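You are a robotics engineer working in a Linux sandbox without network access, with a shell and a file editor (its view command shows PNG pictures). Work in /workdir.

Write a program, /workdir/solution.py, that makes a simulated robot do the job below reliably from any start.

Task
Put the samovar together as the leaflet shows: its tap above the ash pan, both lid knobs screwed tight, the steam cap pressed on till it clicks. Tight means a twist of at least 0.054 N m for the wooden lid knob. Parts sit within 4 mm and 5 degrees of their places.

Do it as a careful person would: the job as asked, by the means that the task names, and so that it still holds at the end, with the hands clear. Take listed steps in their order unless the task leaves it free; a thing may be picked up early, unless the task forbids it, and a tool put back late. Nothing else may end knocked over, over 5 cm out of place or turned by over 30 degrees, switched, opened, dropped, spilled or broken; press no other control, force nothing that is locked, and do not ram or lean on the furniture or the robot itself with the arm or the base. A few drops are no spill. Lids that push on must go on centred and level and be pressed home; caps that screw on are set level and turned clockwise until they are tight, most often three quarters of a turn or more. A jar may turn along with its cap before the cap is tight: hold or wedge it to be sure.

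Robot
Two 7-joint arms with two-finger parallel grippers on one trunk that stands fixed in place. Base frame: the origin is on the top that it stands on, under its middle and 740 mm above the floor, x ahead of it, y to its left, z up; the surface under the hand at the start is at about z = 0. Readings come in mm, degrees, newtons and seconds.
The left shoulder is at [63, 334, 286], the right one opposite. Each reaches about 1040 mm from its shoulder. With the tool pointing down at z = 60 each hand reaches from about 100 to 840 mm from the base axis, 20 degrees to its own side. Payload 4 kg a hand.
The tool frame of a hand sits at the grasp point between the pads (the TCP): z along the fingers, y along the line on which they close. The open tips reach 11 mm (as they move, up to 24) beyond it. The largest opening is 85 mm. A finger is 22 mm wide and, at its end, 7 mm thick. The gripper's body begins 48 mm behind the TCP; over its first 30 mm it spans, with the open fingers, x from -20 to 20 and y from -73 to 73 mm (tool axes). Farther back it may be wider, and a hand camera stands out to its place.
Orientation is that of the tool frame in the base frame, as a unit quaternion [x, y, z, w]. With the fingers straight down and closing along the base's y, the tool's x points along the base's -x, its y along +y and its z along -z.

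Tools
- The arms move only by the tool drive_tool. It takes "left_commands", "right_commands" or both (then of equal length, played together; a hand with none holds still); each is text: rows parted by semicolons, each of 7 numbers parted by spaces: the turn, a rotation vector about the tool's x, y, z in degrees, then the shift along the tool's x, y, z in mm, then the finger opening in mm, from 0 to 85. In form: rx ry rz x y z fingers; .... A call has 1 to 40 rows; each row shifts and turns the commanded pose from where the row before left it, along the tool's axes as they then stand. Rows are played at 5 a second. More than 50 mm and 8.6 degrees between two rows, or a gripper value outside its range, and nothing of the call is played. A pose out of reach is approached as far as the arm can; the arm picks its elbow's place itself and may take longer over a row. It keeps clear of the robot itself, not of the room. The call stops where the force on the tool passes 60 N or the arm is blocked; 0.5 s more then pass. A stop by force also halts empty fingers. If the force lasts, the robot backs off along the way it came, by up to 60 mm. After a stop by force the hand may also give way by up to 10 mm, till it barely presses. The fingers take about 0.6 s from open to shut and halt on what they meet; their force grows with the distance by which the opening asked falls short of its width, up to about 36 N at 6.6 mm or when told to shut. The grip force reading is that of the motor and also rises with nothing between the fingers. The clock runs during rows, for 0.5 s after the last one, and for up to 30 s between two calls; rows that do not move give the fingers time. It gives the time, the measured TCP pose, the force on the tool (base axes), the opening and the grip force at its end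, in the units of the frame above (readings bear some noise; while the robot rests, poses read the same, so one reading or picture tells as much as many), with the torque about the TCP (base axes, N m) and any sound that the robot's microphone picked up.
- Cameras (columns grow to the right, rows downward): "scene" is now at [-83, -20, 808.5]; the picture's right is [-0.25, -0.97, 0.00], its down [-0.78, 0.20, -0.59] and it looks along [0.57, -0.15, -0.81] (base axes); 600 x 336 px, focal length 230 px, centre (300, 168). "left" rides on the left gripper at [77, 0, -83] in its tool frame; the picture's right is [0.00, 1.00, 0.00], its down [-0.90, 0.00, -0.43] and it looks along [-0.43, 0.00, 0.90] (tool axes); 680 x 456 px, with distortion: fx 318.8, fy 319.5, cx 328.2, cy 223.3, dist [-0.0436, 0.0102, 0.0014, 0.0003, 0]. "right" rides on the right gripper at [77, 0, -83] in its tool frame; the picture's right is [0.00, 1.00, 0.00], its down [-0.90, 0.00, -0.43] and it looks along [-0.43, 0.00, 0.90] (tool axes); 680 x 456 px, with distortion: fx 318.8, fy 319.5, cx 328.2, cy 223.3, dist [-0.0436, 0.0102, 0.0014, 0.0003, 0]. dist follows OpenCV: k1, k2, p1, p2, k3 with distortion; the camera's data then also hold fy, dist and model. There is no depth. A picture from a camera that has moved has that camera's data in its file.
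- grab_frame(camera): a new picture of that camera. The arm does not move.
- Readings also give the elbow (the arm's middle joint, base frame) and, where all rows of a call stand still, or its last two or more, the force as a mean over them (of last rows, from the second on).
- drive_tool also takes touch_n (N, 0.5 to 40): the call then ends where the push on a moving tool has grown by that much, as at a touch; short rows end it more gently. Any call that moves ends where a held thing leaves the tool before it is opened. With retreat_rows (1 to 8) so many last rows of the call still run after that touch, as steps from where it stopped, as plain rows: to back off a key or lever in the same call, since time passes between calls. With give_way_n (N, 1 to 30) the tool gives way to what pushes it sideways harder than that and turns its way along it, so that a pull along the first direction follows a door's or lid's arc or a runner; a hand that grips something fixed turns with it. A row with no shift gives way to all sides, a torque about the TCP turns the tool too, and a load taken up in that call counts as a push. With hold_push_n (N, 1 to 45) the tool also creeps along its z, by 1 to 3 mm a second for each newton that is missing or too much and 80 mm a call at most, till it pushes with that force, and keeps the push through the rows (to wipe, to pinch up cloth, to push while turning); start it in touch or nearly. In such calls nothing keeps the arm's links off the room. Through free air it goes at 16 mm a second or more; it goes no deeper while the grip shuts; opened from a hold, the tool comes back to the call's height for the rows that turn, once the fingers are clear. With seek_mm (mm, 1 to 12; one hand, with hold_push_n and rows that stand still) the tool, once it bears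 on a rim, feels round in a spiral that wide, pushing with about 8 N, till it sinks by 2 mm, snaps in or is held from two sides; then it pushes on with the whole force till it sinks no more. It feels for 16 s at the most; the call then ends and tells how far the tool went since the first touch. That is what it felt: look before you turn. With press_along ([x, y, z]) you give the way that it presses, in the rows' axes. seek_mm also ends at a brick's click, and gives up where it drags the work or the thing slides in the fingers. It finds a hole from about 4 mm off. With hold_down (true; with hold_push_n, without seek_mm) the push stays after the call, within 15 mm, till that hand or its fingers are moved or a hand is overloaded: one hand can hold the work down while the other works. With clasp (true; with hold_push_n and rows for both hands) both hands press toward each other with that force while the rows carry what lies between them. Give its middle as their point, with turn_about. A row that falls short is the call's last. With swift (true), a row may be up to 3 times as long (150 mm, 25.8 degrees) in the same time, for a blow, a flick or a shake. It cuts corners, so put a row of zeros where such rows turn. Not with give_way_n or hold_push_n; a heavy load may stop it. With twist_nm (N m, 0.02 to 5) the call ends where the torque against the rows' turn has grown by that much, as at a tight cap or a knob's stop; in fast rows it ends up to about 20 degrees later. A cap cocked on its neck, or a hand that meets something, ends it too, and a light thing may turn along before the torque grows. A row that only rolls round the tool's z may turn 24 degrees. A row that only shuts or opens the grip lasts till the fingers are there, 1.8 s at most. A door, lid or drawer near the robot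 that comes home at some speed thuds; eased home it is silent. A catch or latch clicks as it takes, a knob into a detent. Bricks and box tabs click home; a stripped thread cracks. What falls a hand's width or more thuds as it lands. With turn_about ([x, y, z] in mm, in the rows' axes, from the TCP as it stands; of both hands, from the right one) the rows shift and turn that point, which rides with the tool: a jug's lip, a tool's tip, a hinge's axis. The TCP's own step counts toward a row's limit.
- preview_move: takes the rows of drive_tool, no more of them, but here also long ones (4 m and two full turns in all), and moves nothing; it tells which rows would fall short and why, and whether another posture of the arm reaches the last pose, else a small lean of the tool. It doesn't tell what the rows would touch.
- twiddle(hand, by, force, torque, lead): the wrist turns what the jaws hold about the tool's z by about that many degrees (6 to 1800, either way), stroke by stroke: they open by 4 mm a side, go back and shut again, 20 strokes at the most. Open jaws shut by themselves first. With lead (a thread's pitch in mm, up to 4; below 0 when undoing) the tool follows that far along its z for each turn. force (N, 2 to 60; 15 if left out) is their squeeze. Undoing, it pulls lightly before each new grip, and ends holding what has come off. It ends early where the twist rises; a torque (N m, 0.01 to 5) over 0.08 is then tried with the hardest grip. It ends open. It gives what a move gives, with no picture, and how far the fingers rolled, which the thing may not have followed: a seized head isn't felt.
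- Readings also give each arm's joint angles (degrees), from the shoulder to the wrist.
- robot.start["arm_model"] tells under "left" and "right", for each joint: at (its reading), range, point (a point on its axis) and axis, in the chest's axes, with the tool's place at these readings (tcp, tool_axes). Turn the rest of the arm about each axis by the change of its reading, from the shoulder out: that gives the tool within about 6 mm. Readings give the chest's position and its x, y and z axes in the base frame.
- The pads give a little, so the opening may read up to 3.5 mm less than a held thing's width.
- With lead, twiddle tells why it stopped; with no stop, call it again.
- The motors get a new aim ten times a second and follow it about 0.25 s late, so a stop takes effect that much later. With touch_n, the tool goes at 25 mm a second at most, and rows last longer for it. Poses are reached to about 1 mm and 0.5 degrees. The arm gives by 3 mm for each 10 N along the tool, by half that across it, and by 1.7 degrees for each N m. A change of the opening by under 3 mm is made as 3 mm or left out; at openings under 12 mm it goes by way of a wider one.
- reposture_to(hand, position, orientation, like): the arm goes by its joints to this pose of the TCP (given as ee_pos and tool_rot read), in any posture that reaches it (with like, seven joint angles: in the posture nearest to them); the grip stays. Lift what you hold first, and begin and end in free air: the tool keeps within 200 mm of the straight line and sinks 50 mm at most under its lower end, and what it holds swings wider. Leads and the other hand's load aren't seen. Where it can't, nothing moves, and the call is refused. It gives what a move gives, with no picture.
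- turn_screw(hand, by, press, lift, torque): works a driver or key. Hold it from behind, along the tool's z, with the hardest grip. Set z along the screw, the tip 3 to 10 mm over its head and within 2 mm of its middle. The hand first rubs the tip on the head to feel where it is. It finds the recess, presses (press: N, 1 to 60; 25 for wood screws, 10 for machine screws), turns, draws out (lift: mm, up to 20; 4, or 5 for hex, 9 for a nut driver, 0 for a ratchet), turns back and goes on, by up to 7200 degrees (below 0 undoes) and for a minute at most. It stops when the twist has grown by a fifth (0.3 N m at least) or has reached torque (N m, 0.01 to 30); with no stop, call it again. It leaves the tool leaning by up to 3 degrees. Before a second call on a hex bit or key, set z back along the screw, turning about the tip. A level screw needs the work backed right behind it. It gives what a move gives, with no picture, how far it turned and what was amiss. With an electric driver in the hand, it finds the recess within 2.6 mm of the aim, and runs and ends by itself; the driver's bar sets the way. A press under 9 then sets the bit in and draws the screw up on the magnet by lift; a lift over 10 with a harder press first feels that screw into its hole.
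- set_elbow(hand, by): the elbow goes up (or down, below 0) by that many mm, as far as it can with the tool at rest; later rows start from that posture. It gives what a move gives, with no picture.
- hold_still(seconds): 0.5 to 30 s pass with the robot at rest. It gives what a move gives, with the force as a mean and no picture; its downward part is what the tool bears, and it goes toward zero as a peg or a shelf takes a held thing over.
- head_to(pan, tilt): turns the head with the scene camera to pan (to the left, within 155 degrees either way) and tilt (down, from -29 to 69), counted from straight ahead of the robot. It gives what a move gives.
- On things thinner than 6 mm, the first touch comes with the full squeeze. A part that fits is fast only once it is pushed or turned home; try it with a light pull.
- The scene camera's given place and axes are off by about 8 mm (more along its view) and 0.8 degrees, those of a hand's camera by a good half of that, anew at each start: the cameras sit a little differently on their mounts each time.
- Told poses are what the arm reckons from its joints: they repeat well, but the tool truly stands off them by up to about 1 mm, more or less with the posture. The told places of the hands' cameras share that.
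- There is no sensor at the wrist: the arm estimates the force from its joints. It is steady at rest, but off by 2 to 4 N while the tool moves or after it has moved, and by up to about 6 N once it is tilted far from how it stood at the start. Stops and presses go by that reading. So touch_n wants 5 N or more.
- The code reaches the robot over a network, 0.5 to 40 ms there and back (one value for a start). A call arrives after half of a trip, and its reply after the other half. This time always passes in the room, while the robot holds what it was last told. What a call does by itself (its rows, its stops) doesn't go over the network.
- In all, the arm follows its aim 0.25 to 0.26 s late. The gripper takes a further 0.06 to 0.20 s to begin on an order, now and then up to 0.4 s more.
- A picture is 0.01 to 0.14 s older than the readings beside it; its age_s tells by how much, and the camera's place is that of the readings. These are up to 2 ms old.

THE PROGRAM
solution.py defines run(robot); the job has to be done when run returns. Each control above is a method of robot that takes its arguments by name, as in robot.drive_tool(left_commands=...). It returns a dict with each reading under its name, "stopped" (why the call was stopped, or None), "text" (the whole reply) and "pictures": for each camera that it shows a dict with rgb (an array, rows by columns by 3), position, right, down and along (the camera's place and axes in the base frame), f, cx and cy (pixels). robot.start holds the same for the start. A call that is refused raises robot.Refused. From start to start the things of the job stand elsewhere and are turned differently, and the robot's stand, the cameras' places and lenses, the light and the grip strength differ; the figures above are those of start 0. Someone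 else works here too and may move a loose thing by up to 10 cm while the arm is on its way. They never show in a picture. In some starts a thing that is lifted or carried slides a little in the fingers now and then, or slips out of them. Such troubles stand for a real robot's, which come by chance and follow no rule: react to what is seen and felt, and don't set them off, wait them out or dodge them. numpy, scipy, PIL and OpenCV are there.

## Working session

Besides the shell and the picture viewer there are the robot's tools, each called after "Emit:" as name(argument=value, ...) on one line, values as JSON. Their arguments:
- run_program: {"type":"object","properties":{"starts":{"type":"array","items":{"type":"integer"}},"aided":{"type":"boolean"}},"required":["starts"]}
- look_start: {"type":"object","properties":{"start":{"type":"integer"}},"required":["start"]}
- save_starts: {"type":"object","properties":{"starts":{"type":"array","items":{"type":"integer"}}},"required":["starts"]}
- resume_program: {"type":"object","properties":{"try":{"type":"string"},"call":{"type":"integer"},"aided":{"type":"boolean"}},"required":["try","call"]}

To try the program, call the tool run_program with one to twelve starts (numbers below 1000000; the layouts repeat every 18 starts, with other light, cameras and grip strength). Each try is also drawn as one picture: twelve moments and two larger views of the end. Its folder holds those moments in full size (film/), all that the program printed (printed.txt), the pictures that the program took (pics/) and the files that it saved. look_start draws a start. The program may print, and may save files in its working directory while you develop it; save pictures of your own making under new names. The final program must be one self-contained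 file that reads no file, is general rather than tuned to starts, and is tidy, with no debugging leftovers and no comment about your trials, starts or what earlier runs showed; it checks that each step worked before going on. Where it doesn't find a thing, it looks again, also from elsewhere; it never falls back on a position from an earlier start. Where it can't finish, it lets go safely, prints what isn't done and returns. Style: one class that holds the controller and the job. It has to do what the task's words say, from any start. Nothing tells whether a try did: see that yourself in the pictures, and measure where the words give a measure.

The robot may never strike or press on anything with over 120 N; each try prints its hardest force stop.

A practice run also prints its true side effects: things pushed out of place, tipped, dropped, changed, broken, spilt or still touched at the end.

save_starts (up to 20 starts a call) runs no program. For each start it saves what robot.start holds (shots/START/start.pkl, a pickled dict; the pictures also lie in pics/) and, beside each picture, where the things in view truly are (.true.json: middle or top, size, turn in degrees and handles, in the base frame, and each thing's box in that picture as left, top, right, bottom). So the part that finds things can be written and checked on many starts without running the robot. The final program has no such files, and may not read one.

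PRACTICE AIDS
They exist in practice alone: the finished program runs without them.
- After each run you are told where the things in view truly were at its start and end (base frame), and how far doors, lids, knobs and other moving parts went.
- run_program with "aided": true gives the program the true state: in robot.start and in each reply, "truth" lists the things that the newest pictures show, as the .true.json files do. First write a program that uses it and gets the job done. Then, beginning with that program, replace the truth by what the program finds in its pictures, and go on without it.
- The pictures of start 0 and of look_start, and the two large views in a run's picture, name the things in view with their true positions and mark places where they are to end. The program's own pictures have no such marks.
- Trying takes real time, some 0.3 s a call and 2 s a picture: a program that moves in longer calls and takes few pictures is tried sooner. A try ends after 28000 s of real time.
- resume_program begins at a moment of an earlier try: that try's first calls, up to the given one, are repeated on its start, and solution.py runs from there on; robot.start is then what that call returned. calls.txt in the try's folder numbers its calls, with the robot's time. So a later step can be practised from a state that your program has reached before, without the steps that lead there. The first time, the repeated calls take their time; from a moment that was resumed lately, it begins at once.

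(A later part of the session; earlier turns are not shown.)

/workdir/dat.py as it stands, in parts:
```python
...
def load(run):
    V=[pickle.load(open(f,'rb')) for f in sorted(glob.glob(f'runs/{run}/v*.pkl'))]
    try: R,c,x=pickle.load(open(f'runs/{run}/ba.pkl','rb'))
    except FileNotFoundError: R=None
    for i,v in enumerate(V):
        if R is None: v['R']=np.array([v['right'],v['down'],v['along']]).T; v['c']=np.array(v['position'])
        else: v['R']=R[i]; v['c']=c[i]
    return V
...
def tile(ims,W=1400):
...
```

```bash
cd /workdir && cat src/b_models.py && cat src/c_vision.py && cat base_dev.py
```

```text
# ---------------------------------------------------------------- the kit
# Each part stands on z = 0 of its own frame; in the finished samovar all frames are turned alike,
# with the tap and the ash pan's front towards -y and the teapot's spout towards -x.

def foot_shapes():
    ball = [(0, 0), (5, 0), (9, 5), (9, 10), (6, 14), (0, 14)]
    return [block((-61.5, 61.5), (-61.5, 61.5), (14, 20)), block((-42, 42), (-42, 42), (44, 48)),
            block((-30.5, 30.5), (30, 42), (20, 44), crease=0),
            lathe([(30, 48), (42, 48), (42, 84), (38.5, 84), (38.5, 66), (30, 66)]),
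            *[block((side * 30.5, side * 42), (-42, 42), (20, 44)) for side in (-1, 1)],
            *[lathe(ball, (x, y, 0), crease=0) for x in (-51, 51) for y in (-51, 51)]]


def pan_shapes():
    handle = [(0, 0), (4, 0), (4, 6.5), (7.9, 10.4), (7.9, 18.3), (4, 21.4), (0, 21.4)]
    return [block((-29.2, 29.2), (-22.7, 46), (0, 22), crease=0.1), block((-34.6, 34.6), (-25.4, -22.7), (0, 25.4)),
            lathe(handle, (0, -25.4, 13), (0, -1, 0), crease=0)]


def boiler_shapes():
    shapes = [lathe([(43, 0), (46, 0), (46, 16), (54, 25), (61.5, 40), (64.4, 60), (65, 80), (64, 100), (60.5, 125),
                     (57.5, 125), (61, 100), (62, 70), (58, 42), (46.5, 17), (24.5, 17), (24.5, 29.5), (22, 29.5),
                     (22, 12), (43, 12)]),
              lathe([(0, 24.5), (9.8, 24.5), (9.8, 50), (6.8, 50), (6.8, 28), (0, 28)], (0, -95, 0)),
              *rod((0, -57, 38.4, 4.9), (0, -86, 38.4, 4.9)),
              *rod((0, -104, 36.7, 4), (0, -113.5, 34.8, 4), (0, -116.5, 29.5, 4), (0, -116.5, 12, 3.1))]
    for side in (-1, 1):
        grip = [(0, -15), (5, -15), (6, -9), (6, 9), (5, 15), (0, 15)]
        shapes.append(lathe(grip, (side * 88.7, 0, 105.3), (0, 1, 0), crease=0))
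        for y in (-20.4, 20.4):
            shapes += rod((side * 60, y, 99, 2.1), (side * 84, y, 105.3, 2.1), (side * 88.7, 0.8 * y, 105.3, 2.1))
    return shapes


def plug_shapes():
    key = [(4.8, 28), (13.9, 38), (10, 47.7), (0, 54), (-10, 47.7), (-13.9, 38), (-4.8, 28)]
    return [lathe([(0, 0), (5.9, 0), (5.9, 21.3), (8.4, 21.3), (8.4, 24), (4.1, 24), (4.1, 28), (0, 28)]),
            prism(key, -2.6, 2.6, frame(turn=(90, 0, 0)))]


def lid_shapes():
    return [lathe([(54, 0), (56.5, 0), (56.5, 6), (61.3, 6), (61.3, 9.1), (57, 12.5), (24.8, 12.5), (24.8, 18.6),
                   (21.7, 18.6), (21.7, 9), (54, 9)]),
            lathe([(0, 12), (4.7, 12), (4.7, 19), (0, 19)], (0, 44, 0)),
            *[lathe([(0, 12), (2.6, 12), (2.6, 21), (0, 21)], (x, 0, 0)) for x in (-47, 47)]]


def teapot_shapes():
    return [lathe([(0, 0), (32, 0), (32, 7), (38, 15), (42.5, 25), (44.3, 35), (43.2, 45), (38, 55), (27, 62.5),
                   (26.5, 65.6), (23.8, 65.6), (23.8, 61), (39, 45), (39, 22), (27, 5), (0, 5)], crease=0.15),
            *rod((36, 0, 52, 4), (61, 0, 54.4, 4), (69, 0, 47.2, 4), (68.7, 0, 32.5, 4), (62.8, 0, 25.3, 4),
                 (40, 0, 21.2, 4)),
            *rod((-41, 0, 26, 7.5), (-56.5, 0, 29.9, 6), (-60.4, 0, 40, 5.2), (-63.5, 0, 51.2, 4.4),
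                 (-72.8, 0, 60.2, 3.8))]


def leaflet_shapes():
    side_on = frame(turn=np.ones(3) * 120 / np.sqrt(3))
    return [prism([(-96, 0), (-92, 0), (0, 263), (-4, 265)], -210, 210, side_on)]


def turned(*profile, crease=0.3):
    return lambda: [lathe(profile, crease=crease)]


SHAPES = {
    'foot': foot_shapes, 'ash pan': pan_shapes, 'boiler': boiler_shapes, 'tap plug': plug_shapes, 'lid': lid_shapes,
    'teapot': teapot_shapes, 'leaflet': leaflet_shapes,
    'grate': turned((0, 0), (36.3, 0), (36.3, 5), (3.8, 5), (3.8, 11.2), (7, 14.4), (7, 26), (6, 27), (0, 27)),
    'flue pipe': turned((18.4, 0), (20.9, 0), (20.9, 13), (26, 13), (26, 17), (20.9, 17), (20.9, 149.8),
                        (18.4, 149.8)),
    'steam cap': turned((0, 0), (7.9, 0), (7.9, 13.2), (3.3, 17.3), (0, 17.3), crease=0),
    'knob': turned((0, 0), (7.2, 0), (10.4, 10), (10.4, 21.5), (6.8, 25.6), (0, 25.6), crease=0),
    'crown': turned((22, 0), (24.6, 0), (24.6, 14.4), (38.3, 31), (38.3, 40.7), (35.7, 40.7), (35.7, 33.7),
                    (27, 33.7), (18.5, 14), (22, 14)),
    'strainer': turned((0, 0), (18.5, 0), (21, 3.7), (22.8, 31.7), (26.9, 31.7), (26.9, 40.6), (20.8, 40.6),
                       (18, 3), (0, 3)),
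    'teapot lid': turned((0, 0), (18.5, 0), (18.5, 6.3), (26, 6.3), (26, 7.6), (18.8, 12.4), (4.5, 16.5), (4.5, 18.5),
                         (6.7, 21), (6.7, 26.8), (3.8, 29.5), (0, 29.5), crease=0),
}


def finger_reach(opening):
    """How far the finger tips stand beyond the TCP."""
    return 24 - 57.2 + np.sqrt(57.2 ** 2 - (opening / 2 - 6) ** 2)


def hand_shapes(opening):
    """The gripper with its camera, in the tool frame."""
    side_on = frame(turn=np.ones(3) * 120 / np.sqrt(3))
    tip, pad = finger_reach(opening), opening / 2
    knuckle = (62 + 0.07 * opening, -68 - 0.28 * opening)

    def link(a, b, half_width):
        a, b = np.array(a), np.array(b)
        along = 7 * unit(b - a)
        across = along[::-1] * [-1, 1]
        corners = [a - along - across, b + along - across, b + along + across, a - along + across]
        return prism(corners, -half_width, half_width, side_on)

    shapes = [prism([(-43, -80), (43, -80), (22, -48), (-22, -48)], -20, 20, side_on),
              lathe([(0, -160), (43, -160), (43, -90), (25, -80), (0, -80)]),
              block((-56, -35), (-22, 22), (-128, -80)), block((40, 84), (-15, 15), (-128, -104))]
    for side in (-1, 1):
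        shapes += [block((-11, 11), (side * pad, side * (pad + 7)), (tip - 38, tip)),
                   block((-8.5, 8.5), (side * (pad + 7), side * (pad + 13.5)), (tip - 45, tip - 6)),
                   link((side * (pad + 9), tip - 46), (side * (pad + 26), tip - 52), 13.5),
                   link((side * 13, -84), (side * (pad + 9), tip - 47), 19),
                   link((side * (pad + 26), tip - 52), (side * knuckle[0], knuckle[1]), 13.5)]
    return shapes


# ---------------------------------------------------------------- pictures

def make_view(picture, mount=np.eye(4)):
    """A picture with its lens, its camera's pose and its colour gradients."""
    told = np.eye(4)
    u, _, vt = np.linalg.svd(np.array([picture['right'], picture['down'], picture['along']]).T)
    told[:3, :3], told[:3, 3] = u @ vt, picture['position']
    rgb = np.ascontiguousarray(picture['rgb'])
    lab = cv2.cvtColor(cv2.GaussianBlur(rgb.astype(np.float32) / 255, (0, 0), 0.8), cv2.COLOR_RGB2Lab)
    lab *= np.float32([1.0, 1.5, 1.5])
    return Record(rgb=rgb, told=told, pose=told @ mount, dist=np.array(picture.get('dist', np.zeros(5)), float),
                  focal=np.array([picture['f'], picture.get('fy', picture['f'])]),
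                  centre=np.array([picture['cx'], picture['cy']]) - PIXEL_SHIFT, size=np.array(rgb.shape[1::-1]),
                  du=cv2.Sobel(lab, -1, 1, 0, scale=1 / 8), dv=cv2.Sobel(lab, -1, 0, 1, scale=1 / 8), screens=[])


def project(view, points):
    local = (points - view.pose[:3, 3]) @ view.pose[:3, :3]
    depth = np.maximum(local[..., 2], 1e-3)
    x, y = np.clip(local[..., 0] / depth, -2, 2), np.clip(local[..., 1] / depth, -2, 2)
    k1, k2, p1, p2, _ = view.dist
    r2 = x * x + y * y
    grow = 1 + r2 * (k1 + k2 * r2)
    bent = [x * grow + 2 * p1 * x * y + p2 * (r2 + 2 * x * x), y * grow + 2 * p2 * x * y + p1 * (r2 + 2 * y * y)]
    return np.stack(bent, -1) * view.focal + view.centre


def in_picture(view, pixels, margin=4):
    return ((pixels > margin) & (pixels < view.size - 1 - margin)).all(-1)


def sample(image, pixels):
    grid = pixels.astype(np.float32).reshape(len(pixels), -1, 2)
    values = cv2.remap(image, grid, None, cv2.INTER_LINEAR, borderMode=cv2.BORDER_REPLICATE)
    return values.reshape(pixels.shape[:-1] + image.shape[2:])


def shown_edges(view, body, pose, others=()):
    """Indices and weights of the body's edge samples that the view shows, about 3 pixels apart."""
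    rows, eye = body.rows, view.pose[:3, 3]
    sight = carry(inverse(pose), eye) - rows[:, :3]
    first, second = (sight * rows[:, 6:9]).sum(1) > 0, (sight * rows[:, 9:12]).sum(1) > 0
    weight = np.where(first != second, 1.0, rows[:, 12] * first) * ~body.seam
    index = np.flatnonzero(weight)
    pixels = project(view, carry(pose, rows[index, :3]))
    index = index[in_picture(view, pixels)]
    clear = carry(pose, rows[index, :3] + 1.3 * unit(rows[index, 6:9] + rows[index, 9:12]))
    for other, place in [*view.screens, (body, pose), *others]:
        if len(index):
            keep = ~blocked(other, place, clear, eye)
            index, clear = index[keep], clear[keep]
    index = index[np.argsort(-weight[index], kind='stable')]
    cells = (project(view, carry(pose, rows[index, :3])) // 2.5).astype(int) @ [1, 1000]
    index = index[np.unique(cells, return_index=True)[1]]
    return index, weight[index]


def edge_pixels(view, rows, pose):
    """Edge samples as points in the room, as pixels, and as normals in the picture."""
    points = carry(pose, rows[:, :3])
    pixels = project(view, points)
    tangent = unit(project(view, points + 0.1 * rows[:, 3:6] @ pose[:3, :3].T) - pixels)
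    return points, pixels, tangent[:, ::-1] * [1, -1]


def edge_strength(view, pixels, normals):
    """How strongly the picture changes across, rather than along, the given edges."""
    du, dv = sample(view.du, pixels), sample(view.dv, pixels)
    nu, nv = normals[..., :1], normals[..., 1:]
    across, along = np.linalg.norm(du * nu + dv * nv, axis=-1), np.linalg.norm(du * nv - dv * nu, axis=-1)
    return np.maximum(across - along, 0)


def match_edges(view, pixels, normals, scale):
    """For each edge sample, the offset along its normal to the likeliest edge in the picture, and its worth."""
    offsets = np.arange(-np.ceil(2.5 * scale + 1), np.ceil(2.5 * scale + 1) + 0.1, 0.5)
    strength = edge_strength(view, pixels[:, None] + offsets[:, None] * normals[:, None], normals[:, None])
    left, middle, right = strength[:, :-2], strength[:, 1:-1], strength[:, 2:]
    worth = middle ** 2 / (middle ** 2 + 9) * ((middle >= left) & (middle > right))
    best = (worth * middle ** 0.3 * np.exp(-0.5 * (offsets[1:-1] / (1.3 * scale)) ** 2)).argmax(1)
    at = np.arange(len(best)), best
    fine = 0.25 * (left[at] - right[at]) / np.minimum(left[at] - 2 * middle[at] + right[at], -1e-6)
    return offsets[1:-1][best] + np.clip(fine, -0.25, 0.25), worth[at]


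def pixel_slopes(view, points, normals):
    """How far each point's pixel moves along its normal for a millimetre along each base axis."""
    pixels = project(view, points)
    return np.stack([((project(view, points + step) - pixels) * normals).sum(1) for step in np.eye(3) * 0.1], 1) * 10
import numpy as np, json, pickle
from scipy.spatial.transform import Rotation as Rot
CAM = np.array([77., 0, -83])
L1, L2, L3 = 420.8, 314.4, 309.5
SIGN = {'left': np.array([-1, 1, 1, 1, 1, 1, 1]), 'right': np.array([1, 1, -1, 1, -1, 1, -1])}
SH = {'left': np.array([60, 330, 285.8]), 'right': np.array([60, -330, 285.8])}
LO = np.array([-175, -126, -175, 2, -175, -117, -175]); HI = np.array([175, 126, 175, 145, 175, 117, 175])
def down(yaw=0, tilt=0):
    return Rot.from_euler('z', yaw, degrees=True) * Rot.from_euler('y', 180 + tilt, degrees=True)
def wrap(a): return (a + 180) % 360 - 180
def ik(h, p, R, sw=np.arange(-70, 71, 5)):
    S = SH[h]; W = p - L3 * R.apply([0, 0, 1]); d = np.linalg.norm(W - S)
    if d > L1 + L2 - 4 or d < 200: return None, -99
    u = (W - S) / d; a = (L1**2 - L2**2 + d * d) / (2 * d); b = np.sqrt(L1**2 - a * a)
    n = np.array([0, 0, 1.]) - u * u[2]; n /= np.linalg.norm(n); m = np.cross(u, n)
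    f = np.radians(sw)[:, None]
    E = S + a * u + b * (np.cos(f) * n + np.sin(f) * m)
    e1 = (E - S) / L1; e2 = (W - E) / L2
    t1 = np.arctan2(e1[:, 1], e1[:, 0]); t2 = np.arccos(e1[:, 2])
    back = e1[:, :2] @ u[:2] < 0
    t1 = t1 + np.pi * back; t2 = np.where(back, -t2, t2)
    R2 = Rot.from_euler('ZY', np.c_[t1, t2]); v = R2.inv().apply(e2)
    t3 = np.arctan2(v[:, 1], v[:, 0]); t4 = np.arccos(v[:, 2])
    M = ((R2 * Rot.from_euler('ZY', np.c_[t3, t4])).inv() * R * Rot.from_euler('z', np.pi)).as_euler('ZYZ')
    q = wrap(np.degrees(np.c_[t1, t2, t3, t4, M]) * SIGN[h])
    marg = np.minimum(q - LO, HI - q).min(1)
    sc = np.minimum(marg, 15) - np.abs(sw) / 10
    i = np.argmax(sc)
    return q[i], marg[i]

class C:
    def __init__(s, robot):
        s.r = robot; s.last = robot.start; s.grip = {'left': 85, 'right': 85}; s.n = 0
    def pose(s, h):
        return np.array(s.last[h + '_ee_pos']), Rot.from_quat(s.last[h + '_tool_rot'])
    def go(s, h, p, R, step=40, **kw):
        p0, R0 = s.pose(h); p = np.array(p, float)
        rv = (R0.inv() * R).as_rotvec(degrees=True)
        n = int(max(1, np.ceil(np.linalg.norm(p - p0) / step), np.ceil(np.linalg.norm(rv) / 8)))
        rows = []; Rc = R0
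        for i in range(n):
            d = Rc.inv().apply((p - p0) / n)
            rows.append(' '.join('%.3f' % v for v in [*(rv / n), *d, s.grip[h]]))
            Rc = Rc * Rot.from_rotvec(rv / n, degrees=True)
        s.last = s.r.drive_tool(**{h + '_commands': ';'.join(rows)}, **kw)
        p1, R1 = s.pose(h)
        e = np.linalg.norm(p1 - p)
        if e > 3 or s.last['stopped']: print(h, p.round(), 'err', (p1 - p).round(1), np.degrees((R1.inv() * R).magnitude()).round(2), s.last['stopped'], s.last[h + '_joint angles'])
    def jaw(s, h, w):
        s.grip[h] = w
        s.last = s.r.drive_tool(**{h + '_commands': '0 0 0 0 0 0 %.1f' % w})
    def repo(s, h, p, R):
        q, m = ik(h, np.array(p, float), R)
        t = s.last['time_s']
        s.last = s.r.reposture_to(hand=h, position=[float(v) for v in p], orientation=[float(v) for v in R.as_quat()], like=[float(v) for v in q])
        dq = np.array(s.last[h + '_joint angles']) - q
        if s.n < 4 or abs(dq).max() > 8 or s.last['stopped']: print('repo', h, round(s.last['time_s'] - t, 1), dq.round(), (s.pose(h)[0] - p).round(1), s.last['stopped'])
    def shot(s, h, tag=''):
        r = s.r.grab_frame(camera=h)
        d = dict(r['pictures'][h]); d['hand'] = h; d['truth'] = r.get('truth'); d['tag'] = tag
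        if h != 'scene':
            d['p'] = s.last[h + '_ee_pos']; d['q'] = s.last[h + '_tool_rot']; d['j'] = s.last[h + '_joint angles']; d['w'] = s.last[h + '_width']
        pickle.dump(d, open('v%03d.pkl' % s.n, 'wb')); s.n += 1
        return d
    def views(s, h, t, views, zz=240):
        for yaw, tilt, dist in views:
            R = down(yaw, tilt); a = np.radians(17.5)
            p = np.array(t) - dist * R.apply([-np.sin(a), 0, np.cos(a)]) - R.apply(CAM)
            if ik(h, p, R)[1] < 3: print('skip', t, yaw, tilt); continue
            p0, R0 = s.pose(h)
            if p0[2] < zz - 40:
                for z in (zz - 40, zz - 80, p0[2] + 10):
                    if ik(h, np.r_[p0[:2], z], R0)[1] > 2: s.go(h, np.r_[p0[:2], z], R0); break
            for z in (zz, zz - 40, zz - 80, p[2]):
                if ik(h, np.r_[p[:2], max(z, p[2])], R)[1] > 2: break
            try: s.repo(h, np.r_[p[:2], max(z, p[2])], R)
            except s.r.Refused as e: print('refused', t, yaw, tilt, e); continue
            if z > p[2]: s.go(h, p, R)
            s.shot(h, str((t, yaw, tilt, dist)))
            print(s.n - 1, t, yaw, tilt, dist, end=' | ')
```

```bash
cd /workdir && cat dat.py && cat refine.py && cat ov.py && cat tmp1.py && cat mont.py && tail -30 solution.py && ls runs runs/008_start0 runs/007_start0 && cat shots/0/pics/000_scene.true.json | head -c 3000
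```

```text
import numpy as np,pickle,glob,cv2
from scipy.spatial.transform import Rotation as Rot
np.set_printoptions(precision=2,suppress=True,linewidth=160)
def load(run):
    V=[pickle.load(open(f,'rb')) for f in sorted(glob.glob(f'runs/{run}/v*.pkl'))]
    try: R,c,x=pickle.load(open(f'runs/{run}/ba.pkl','rb'))
    except FileNotFoundError: R=None
    for i,v in enumerate(V):
        if R is None: v['R']=np.array([v['right'],v['down'],v['along']]).T; v['c']=np.array(v['position'])
        else: v['R']=R[i]; v['c']=c[i]
    return V
def proj(v,X):
    Y=(X-v['c'])@v['R']; x=Y[...,0]/Y[...,2]; y=Y[...,1]/Y[...,2]; k=v.get('dist',np.zeros(5)); r=x*x+y*y
    d=1+k[0]*r+k[1]*r*r
    return np.stack([v['f']*(x*d+2*k[2]*x*y+k[3]*(r+2*x*x))+v['cx'], v.get('fy',v['f'])*(y*d+2*k[3]*x*y+k[2]*(r+2*y*y))+v['cy']],-1)
def plane(v,o,e1,e2,a,b,k=5):
    u,w=np.meshgrid(np.arange(a[0],a[1],1/k),np.arange(b[1],b[0],-1/k))
    q=proj(v,np.array(o)+u[...,None]*np.array(e1)+w[...,None]*np.array(e2)).astype(np.float32)
    im=cv2.remap(v['rgb'][...,::-1].copy(),q[...,0],q[...,1],cv2.INTER_CUBIC); g=im.copy()
    for t in range(-300,300,10):
        if a[0]<=t<a[1]: x=int(round((t-a[0])*k)); cv2.line(g,(x,0),(x,9999),(255,0,0),1)
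        if b[0]<t<=b[1]: y=int(round((b[1]-t)*k)); cv2.line(g,(0,y),(9999,y),(255,0,0),1)
    im=cv2.addWeighted(im,.7,g,.3,0)
    for t in range(-300,300,10):
        if a[0]<=t<a[1]: cv2.putText(im,str(t),(int((t-a[0])*k)-8,12),0,.35,(0,0,255),1)
        if b[0]<t<=b[1]: cv2.putText(im,str(t),(0,int((b[1]-t)*k)+4),0,.35,(0,0,255),1)
    return im
def side(v,o,a,b,k=5):
    d=np.array(o)-v['c']; d[2]=0; d/=np.linalg.norm(d)
    return plane(v,o,[d[1],-d[0],0],[0,0,1],a,b,k)
def tile(ims,W=1400):
    rows=[];cur=[]
    for im in ims:
        if cur and sum(i.shape[1] for i in cur)+im.shape[1]>W: rows.append(cur);cur=[]
        cur.append(im)
    rows.append(cur);out=[]
    for r in rows:
        h=max(i.shape[0] for i in r); x=np.hstack([np.pad(i,((0,h-i.shape[0]),(0,0),(0,0))) for i in r]); out.append(x)
    w=max(x.shape[1] for x in out)
    return np.vstack([np.pad(x,((0,0),(0,w-x.shape[1]),(0,0))) for x in out])
import re,sys,pickle
PIXEL_SHIFT=0.0
exec(open('src/a_geom.py').read()); exec(open('src/c_vision.py').read()); src=open('models_dev.py').read(); exec(src)
import dat
def tip(w): return 11+13*np.sqrt(max(0,1-(w/85.5)**2))
def hand_body(w):
    t=tip(w); S=[]
    for s in(-1,1):
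        S+=[block((-13,13),(s*(w/2-2),s*(w/2+10)),(t-42,t+3)),block((-21,21),(s*max(w/2-22,0),s*(w/2+32)),(-75,t-38)),block((-13,13),(s*w/2,s*(w/2+22)),(t-42,t-20))]
    return solid(S)
class Vals:
    def __init__(s,d=None): s.k=0; s.d=d; s.vals=[]
    def __call__(s,x):
        x=x+(s.d[s.k] if s.d is not None else 0); s.k+=1; s.vals.append(x); return x
D=dat.load('007_start0'); R_,c_,x_=pickle.load(open('runs/007_start0/ba.pkl','rb'))
HB=hand_body(85); VW={}
for i,d in enumerate(D):
    if d['tag']=='jaw': continue
    v=make_view(d); v.hand=d['hand']; v.base=np.eye(4); v.base[:3,:3]=d['R']; v.base[:3,3]=d['c']; v.pose=v.base.copy()
    v.screens=[(HB,frame(d['p'],Rotation.from_quat(d['q']).as_rotvec(degrees=True)))]; VW[i]=v
try: POS,MT=pickle.load(open('pos.pkl','rb'))
except FileNotFoundError:
    POS={'foot':[506,-165,0,58],'pan':[610,-351,8,89],'grate':[609,-456,8,0],'boiler':[419.5,-427.5,8,89],'plug':[485,-569,8,89],'pipe':[388,-564,8,0],'lid':[445,39,8,90],'knob':[650,-13,8,0],'knob2':[650,42,8,0],'cap':[651,97,8,0],'crown':[575,13,8,0],'teapot':[519,193,8,180],'strainer':[646,172,8,0],'potlid':[400,194,8,0]}
    POS={k:np.array(v,float) for k,v in POS.items()}; MT={'left':np.zeros(6),'right':np.zeros(6)}
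def fn(n): return globals()[n.rstrip('2')]
def P(n): return upright(POS[n][:3],POS[n][3])
def setm():
    for v in VW.values(): v.pose=v.base@frame(MT[v.hand][:3],MT[v.hand][3:])
setm()
def overlay(n,i,B,k=None,W=340):
    v=VW[i]; idx,w=shown_edges(v,B[n],P(n),[(B[m],P(m)) for m in B if m!=n]); _,px,nm=edge_pixels(v,B[n].rows[idx],P(n))
    lo=px.min(0)-8; hi=px.max(0)+8; k=W/(hi-lo).max()
    M=np.array([[-k,0,hi[0]*k],[0,-k,hi[1]*k]]); im=cv2.warpAffine(v.rgb[...,::-1].copy(),M,tuple(((hi-lo)*k).astype(int).tolist()),flags=cv2.INTER_CUBIC)
    for p,ww in zip((hi-px)*k,w): cv2.circle(im,tuple(np.round(p*8).astype(int).tolist()),8,(255,0,255) if ww==1 else (255,255,0),-1,cv2.LINE_AA,3)
    cv2.putText(im,str(i),(2,12),0,.4,(0,0,255)); return im
def bodies(): return {n:solid(fn(n)(Vals())) for n in POS}
if __name__=='__main__':
  names=list(POS); kinds=[n for n in names if n!='knob2']
  for rnd,scale in enumerate([float(a) for a in sys.argv[1:]]):
    B=bodies(); off={}; N=12
    for n in names: off['p'+n]=N; N+=3
    base={}; dP={}
    for n in kinds:
        a=Vals(); r0=np.vstack([s.rows for s in fn(n)(a)]); base[n]=np.array(a.vals); off[n]=N; N+=a.k; L=[]
        for j in range(a.k):
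            for e in (1e-3,-1e-3):
                r1=np.vstack([s.rows for s in fn(n)(Vals(np.eye(a.k)[j]*e))])
                if len(r1)==len(r0): L.append((r1-r0)[:,:3]/e); break
            else: L.append(np.zeros((len(r0),3)))
        dP[n]=np.stack(L,-1)
    H=np.zeros((N,N)); g=np.zeros(N); st={}
    for n in names:
        kd=n.rstrip('2'); T=P(n); E=[]
        for i,v in VW.items():
            if np.linalg.norm(v.pose[:3,3]-T[:3,3])>(400 if n in('boiler','pipe','foot') else 300): continue
            idx,w=shown_edges(v,B[n],T,[(B[m],P(m)) for m in B if m!=n])
            if len(idx)<15: continue
            X,px,nm=edge_pixels(v,B[n].rows[idx],T); r,wo=match_edges(v,px,nm,scale); G=pixel_slopes(v,X,nm)
            J=np.zeros((len(idx),N)); o=0 if v.hand=='left' else 6
            Gc=G@v.pose[:3,:3]; Y=(X-v.pose[:3,3])@v.pose[:3,:3]
            J[:,o:o+3]=-Gc; J[:,o+3:o+6]=-np.radians(np.cross(Y,Gc))
            o=off['p'+n]; J[:,o:o+2]=G[:,:2]; J[:,o+2]=np.radians(np.cross(X-T[:3,3],G)[:,2])
            J[:,off[kd]:off[kd]+len(base[kd])]=np.einsum('ni,nik->nk',G@T[:3,:3],dP[kd][idx])
            ww=w*wo/(1+(r/scale)**2); H+=J.T@(J*ww[:,None]); g+=J.T@(ww*r); E+=list(abs(r[(w==1)&(wo>.3)]))
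        st[n]=round(float(np.median(E)),2)
    damp=np.full(N,8.0); damp[:12]=[20,20,20,300,300,300]*2
    for n in names:
        if n not in('foot','pan','boiler','plug','lid','teapot'): damp[off['p'+n]+2]=1e9
    x=np.linalg.solve(H+np.diag(damp),g)
    MT['left']+=x[:6]; MT['right']+=x[6:12]; setm()
    for n in names: POS[n][[0,1,3]]+=x[off['p'+n]:off['p'+n]+3]
    for n in kinds:
        new=iter(base[n]+x[off[n]:off[n]+len(base[n])]); m=re.search(r'def %s\(v\):.*?(?=\ndef |\Z)'%n,src,re.S)
        src=src[:m.start()]+re.sub(r'\bv\((-?[\d.]+)\)',lambda _: 'v(%.2f)'%next(new),m.group(0))+src[m.end():]
    exec(src); print(scale,st,flush=True)
  open('models_dev.py','w').write(src); pickle.dump((POS,MT),open('pos.pkl','wb')); print(MT); print({k:v.round(1).tolist() for k,v in POS.items()})
import sys; A=sys.argv[1:]; sys.argv=sys.argv[:1]
from refine import *
B=bodies(); ims=[]
for a in A:
    n,l=a.split(':'); ims+=[overlay(n,int(i),B) for i in l.split(',')]
cv2.imwrite('pics/a.png',dat.tile(ims))
PIXEL_SHIFT=0.0
import sys
for f in ('a_geom','b_models','c_vision'): exec(open(f'src/{f}.py').read())
import dat,time,pickle
t=time.time(); B={k:solid(f()) for k,f in SHAPES.items()}; print(time.time()-t)
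t=time.time(); H=solid(hand_shapes(85)); print(time.time()-t)
def draw(v,items):
    im=v.rgb[...,::-1].copy()
    for b,T in items:
        idx,w=shown_edges(v,b,T); px=project(v,carry(T,b.rows[idx,:3]))
        for p,ww in zip(px,w): cv2.circle(im,tuple(np.round(p*8).astype(int).tolist()),6,(255,0,255) if ww==1 else (255,255,0),-1,cv2.LINE_AA,3)
    return im[::-1,::-1]
D=dat.load('007_start0'); ims=[]
def mk(d):
    v=make_view(d); v.pose=np.eye(4); v.pose[:3,:3]=d['R']; v.pose[:3,3]=d['c']; return v
for i in (23,27):
    d=D[i]; v=mk(d); ims.append(draw(v,[(solid(hand_shapes(d['w'])),frame(d['p'],Rotation.from_quat(d['q']).as_rotvec(degrees=True)))]))
for i in (30,19):
    v=mk(D[i]); ims.append(draw(v,[(B['leaflet'],upright((206,71,0),93)),(solid([lathe([(0,0),(45,0),(45,40),(0,40)]),lathe([(0,100),(25,100),(25,400),(0,400)],(-110,0,0))]),np.eye(4))]))
cv2.imwrite('pics/a.png',dat.tile(ims))
import cv2,numpy as np,pickle,sys
run=sys.argv[1]; ids=[int(a) for a in sys.argv[3:]]
ims=[]
for i in ids:
    v=pickle.load(open(f'runs/{run}/v{i:03d}.pkl','rb'))
    im=np.ascontiguousarray(v['rgb'][::-1,::-1,::-1][110:,140:560])
    cv2.putText(im,str(i),(5,20),0,0.7,(0,0,255),2); ims.append(im)
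while len(ims)%3: ims.append(np.zeros_like(ims[0]))
cv2.imwrite(sys.argv[2],np.vstack([np.hstack(ims[i:i+3]) for i in range(0,len(ims),3)]))
            p0, R0 = s.pose(h)
            if p0[2] < zz - 40:
                for z in (zz - 40, zz - 80, p0[2] + 10):
                    if ik(h, np.r_[p0[:2], z], R0)[1] > 2: s.go(h, np.r_[p0[:2], z], R0); break
            for z in (zz, zz - 40, zz - 80, p[2]):
                if ik(h, np.r_[p[:2], max(z, p[2])], R)[1] > 2: break
            try: s.repo(h, np.r_[p[:2], max(z, p[2])], R)
            except s.r.Refused as e: print('refused', t, yaw, tilt, e); continue
            if z > p[2]: s.go(h, p, R)
            s.shot(h, str((t, yaw, tilt, dist)))
            print(s.n - 1, t, yaw, tilt, dist, end=' | ')
def run(robot):
    c = C(robot); c.n = 0
    c.shot('scene')
    for h, s in (('left', 1), ('right', -1)):
        p, R = c.pose(h)
        if p[2] < 330: c.go(h, [p[0], p[1], 335], R)
        c.repo(h, [420, s * 400, 340], down(180))
    for h, s in (('left', 1), ('right', -1)):
        for x, y, yaw in ((600, 230, 180), (420, 260, 180), (330, 60, 180 - 80 * s), (520, 60, 180 - 80 * s), (420, 430, 180 + 70 * s)):
            try:
                c.repo(h, [x, s * y, 335], down(yaw, 0)); c.shot(h, 'survey')
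            except Exception as e: print(h, x, y, repr(e)[:150])
    if abs(robot.start['left_ee_pos'][0] - 460.6) < .05:
        c.repo('right', [480, -120, 250], down(180))
        for w in (85, 45, 5):
            c.jaw('right', w)
            for yaw in (180, 90):
                c.repo('right', [480, -120, 300], down(yaw))
                c.repo('left', [480, 0, 345], down(270, -64)); d = c.shot('left', str((w, yaw, c.last['right_ee_pos'], c.last['right_tool_rot'])))
runs:
002_start1
004_start0
005_start0
006_start0
007_start0
008_start0
008_start10
008_start11
008_start16
008_start2
008_start21
008_start23
008_start35
008_start41
008_start5
008_start6
008_start8

runs/007_start0:
ba.pkl
calls.txt
film
film.png
pics
printed.txt
solution.py
v000.pkl
v001.pkl
v002.pkl
v003.pkl
v004.pkl
v005.pkl
v006.pkl
v007.pkl
v008.pkl
v009.pkl
v010.pkl
v011.pkl
v012.pkl
v013.pkl
v014.pkl
v015.pkl
v016.pkl
v017.pkl
v018.pkl
v019.pkl
v020.pkl
v021.pkl
v022.pkl
v023.pkl
v024.pkl
v025.pkl
v026.pkl
v027.pkl
v028.pkl
v029.pkl
v030.pkl
v031.pkl
v032.pkl
v033.pkl
v034.pkl
v035.pkl
v036.pkl
v037.pkl
v038.pkl
v039.pkl
v040.pkl
v041.pkl
v042.pkl
v043.pkl
v044.pkl
v045.pkl
v046.pkl
v047.pkl
v048.pkl
v049.pkl
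v050.pkl
v051.pkl
v052.pkl
v053.pkl
v054.pkl
v055.pkl
v056.pkl
v057.pkl
v058.pkl

runs/008_start0:
calls.txt
film
film.png
pics
printed.txt
solution.py
v000.pkl
v001.pkl
v002.pkl
v003.pkl
v004.pkl
v005.pkl
v006.pkl
v007.pkl
v008.pkl
v009.pkl
v010.pkl
v011.pkl
v012.pkl
v013.pkl
v014.pkl
v015.pkl
v016.pkl
{"time_s": 0.0, "things": [{"name": "samovar foot", "centre": [506.0, -165.0, 42.0], "size": [124.0, 124.0, 84.0], "yaw": 58.0, "tilt": 0, "foot_top_z": [0.0, 84.0], "box": [276, 142, 312, 175]}, {"name": "fire grate", "centre": [609.0, -456.0, 22.0], "size": [73.0, 73.0, 27.0], "yaw": 89.0, "tilt": 0, "foot_top_z": [8.0, 35.0], "box": [341, 126, 356, 137]}, {"name": "samovar boiler", "centre": [449.0, -428.0, 71.0], "size": [190.0, 186.0, 125.0], "yaw": 89.0, "tilt": 0, "foot_top_z": [8.0, 133.0], "box": [341, 133, 387, 172]}, {"name": "flue pipe", "centre": [388.0, -564.0, 83.0], "size": [52.0, 52.0, 150.0], "yaw": 89.0, "tilt": 0, "foot_top_z": [8.0, 158.0]}, {"name": "boiler lid", "centre": [445.0, 39.0, 19.0], "size": [124.0, 124.0, 22.0], "yaw": 90.0, "tilt": 0, "foot_top_z": [8.0, 30.0], "box": [233, 168, 264, 194]}, {"name": "teapot crown", "centre": [575.0, 13.0, 29.0], "size": [77.0, 77.0, 41.0], "yaw": 90.0, "tilt": 0, "foot_top_z": [8.0, 49.0], "box": [241, 143, 259, 161]}, {"name": "porcelain teapot", "centre": [521.0, 193.0, 41.0], "size": [149.0, 88.0, 66.0], "yaw": 180.0, "tilt": 0, "foot_top_z": [8.0, 74.0], "box": [194, 152, 219, 185]}, {"name": "tea strainer", "centre": [646.0, 172.0, 29.0], "size": [54.0, 54.0, 41.0], "yaw": 90.0, "tilt": 0, "foot_top_z": [8.0, 49.0], "box": [204, 140, 218, 154]}, {"name": "teapot lid", "centre": [400.0, 194.0, 23.0], "size": [52.0, 52.0, 30.0], "yaw": 90.0, "tilt": 0, "foot_top_z": [8.0, 38.0], "box": [203, 193, 217,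 205]}, {"name": "ash pan", "centre": [610.0, -351.0, 21.0], "size": [70.0, 94.0, 26.0], "yaw": 89.0, "tilt": 0, "foot_top_z": [8.0, 34.0], "box": [319, 126, 337, 144]}, {"name": "tap plug", "centre": [485.0, -569.0, 35.0], "size": [28.0, 17.0, 54.0], "yaw": 89.0, "tilt": 0, "foot_top_z": [8.0, 62.0]}, {"name": "wooden lid knob", "centre": [650.0, -13.0, 21.0], "size": [21.0, 21.0, 26.0], "yaw": 90.0, "tilt": 0, "foot_top_z": [8.0, 34.0]}, {"name": "wooden lid knob", "centre": [650.0, 42.0, 21.0], "size": [21.0, 21.0, 26.0], "yaw": 90.0, "tilt": 0, "foot_top_z": [8.0, 34.0]}, {"name": "steam cap", "centre": [651.0, 97.0, 17.0], "size": [16.0, 16.0, 18.0], "yaw": 90.0, "tilt": 0, "foot_top_z": [8.0, 26.0]}, {"name": "boiler board", "centre": [501.0, -454.0, 11.0], "size": [320.0, 320.0, 22.0], "yaw": 89.0, "tilt": 0, "foot_top_z": [0.0, 22.0], "box": [313, 120, 396, 186]}, {"name": "samovar leaflet", "centre": [206.0, 71.0, 133.0], "size": [420.0, 193.0, 265.0], "yaw": 93.0, "tilt": 0, "foot_top_z": [0.0, 265.0], "box": [141, 201, 317, 291]}]}
```

View /workdir/start0/pics/000_scene.png

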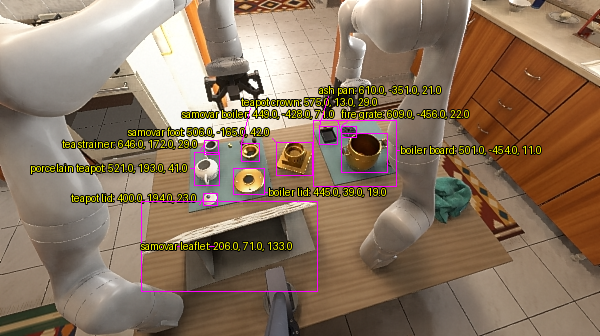

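```bash
cd /workdir && python -c "
import dat,cv2,numpy as np
D=dat.load('008_start0')
ims=[]
for i in (1,2,3,4,6,7,8,9):
    im=np.ascontiguousarray(D[i]['rgb'][::-1,::-1,::-1]); cv2.putText(im,str(i),(5,20),0,.7,(0,0,255),2); ims.append(im)
cv2.imwrite('pics/a.png',dat.tile(ims[:4])); cv2.imwrite('pics/b.png',dat.tile(ims[4:]))
D=dat.load('007_start0')
print([(i,d['tag']) for i,d in enumerate(D)])
"
```

```text
[(0, '((506, -165, 40), 148, -50, 170)'), (1, '((506, -165, 40), 190, -35, 190)'), (2, '((506, -165, 40), 240, -20, 190)'), (3, '((506, -165, 40), 58, -55, 170)'), (4, '((610, -351, 20), 180, -20, 160)'), (5, '((610, -351, 20), 270, -15, 170)'), (6, '((609, -456, 20), 180, 0, 150)'), (7, '((449, -428, 90), 180, 10, 230)'), (8, '((449, -428, 90), 270, 0, 230)'), (9, '((449, -428, 90), 90, 0, 230)'), (10, '((449, -428, 90), 135, -35, 240)'), (11, '((449, -428, 90), 225, -35, 240)'), (12, '((449, -428, 90), 270, -50, 260)'), (13, '((540, -428, 50), 100, -55, 160)'), (14, '((540, -428, 50), 180, 0, 170)'), (15, '((540, -428, 50), 260, -45, 190)'), (16, '((485, -569, 40), 180, 0, 170)'), (17, '((485, -569, 40), 90, -45, 160)'), (18, '((485, -569, 40), 180, -30, 160)'), (19, '((388, -564, 100), 90, -50, 200)'), (20, '((388, -564, 100), 90, 10, 200)'), (21, '((388, -564, 100), 180, -10, 220)'), (22, '((388, -564, 100), 130, -30, 220)'), (23, 'jaw'), (24, 'jaw'), (25, 'jaw'), (26, 'jaw'), (27, 'jaw'), (28, 'jaw'), (29, 'jaw'), (30, '((520, 110, 20), 180, 0, 330)'), (31, '((520, 110, 20), 90, 10, 330)'), (32, '((520, 110, 20), 240, 0, 330)'), (33, '((445, 39, 20), 180, 18, 170)'), (34, '((445, 39, 20), 90, 0, 170)'), (35, '((445, 39, 20), 180, -25, 170)'), (36, '((445, 39, 20), 270, -45, 170)'), (37, '((445, 39, 20), 240, -20, 170)'), (38, '((575, 13, 30), 180, 18, 150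)'), (39, '((575, 13, 30), 270, -40, 160)'), (40, '((575, 13, 30), 90, 0, 150)'), (41, '((575, 13, 30), 220, -15, 150)'), (42, '((650, 15, 20), 180, 10, 140)'), (43, '((650, 15, 20), 270, -30, 150)'), (44, '((650, 15, 20), 300, -55, 140)'), (45, '((650, 15, 20), 90, 10, 140)'), (46, '((651, 97, 17), 180, 5, 140)'), (47, '((651, 97, 17), 330, -50, 150)'), (48, '((651, 97, 17), 250, -25, 150)'), (49, '((646, 172, 29), 180, 18, 150)'), (50, '((646, 172, 29), 270, -45, 150)'), (51, '((646, 172, 29), 240, -15, 150)'), (52, '((521, 193, 41), 270, -55, 180)'), (53, '((521, 193, 41), 270, -15, 180)'), (54, '((521, 193, 41), 180, 18, 180)'), (55, '((521, 193, 41), 180, -25, 190)'), (56, '((521, 193, 41), 90, 0, 180)'), (57, '((400, 194, 23), 270, -55, 140)'), (58, '((400, 194, 23), 240, -20, 150)')]
```

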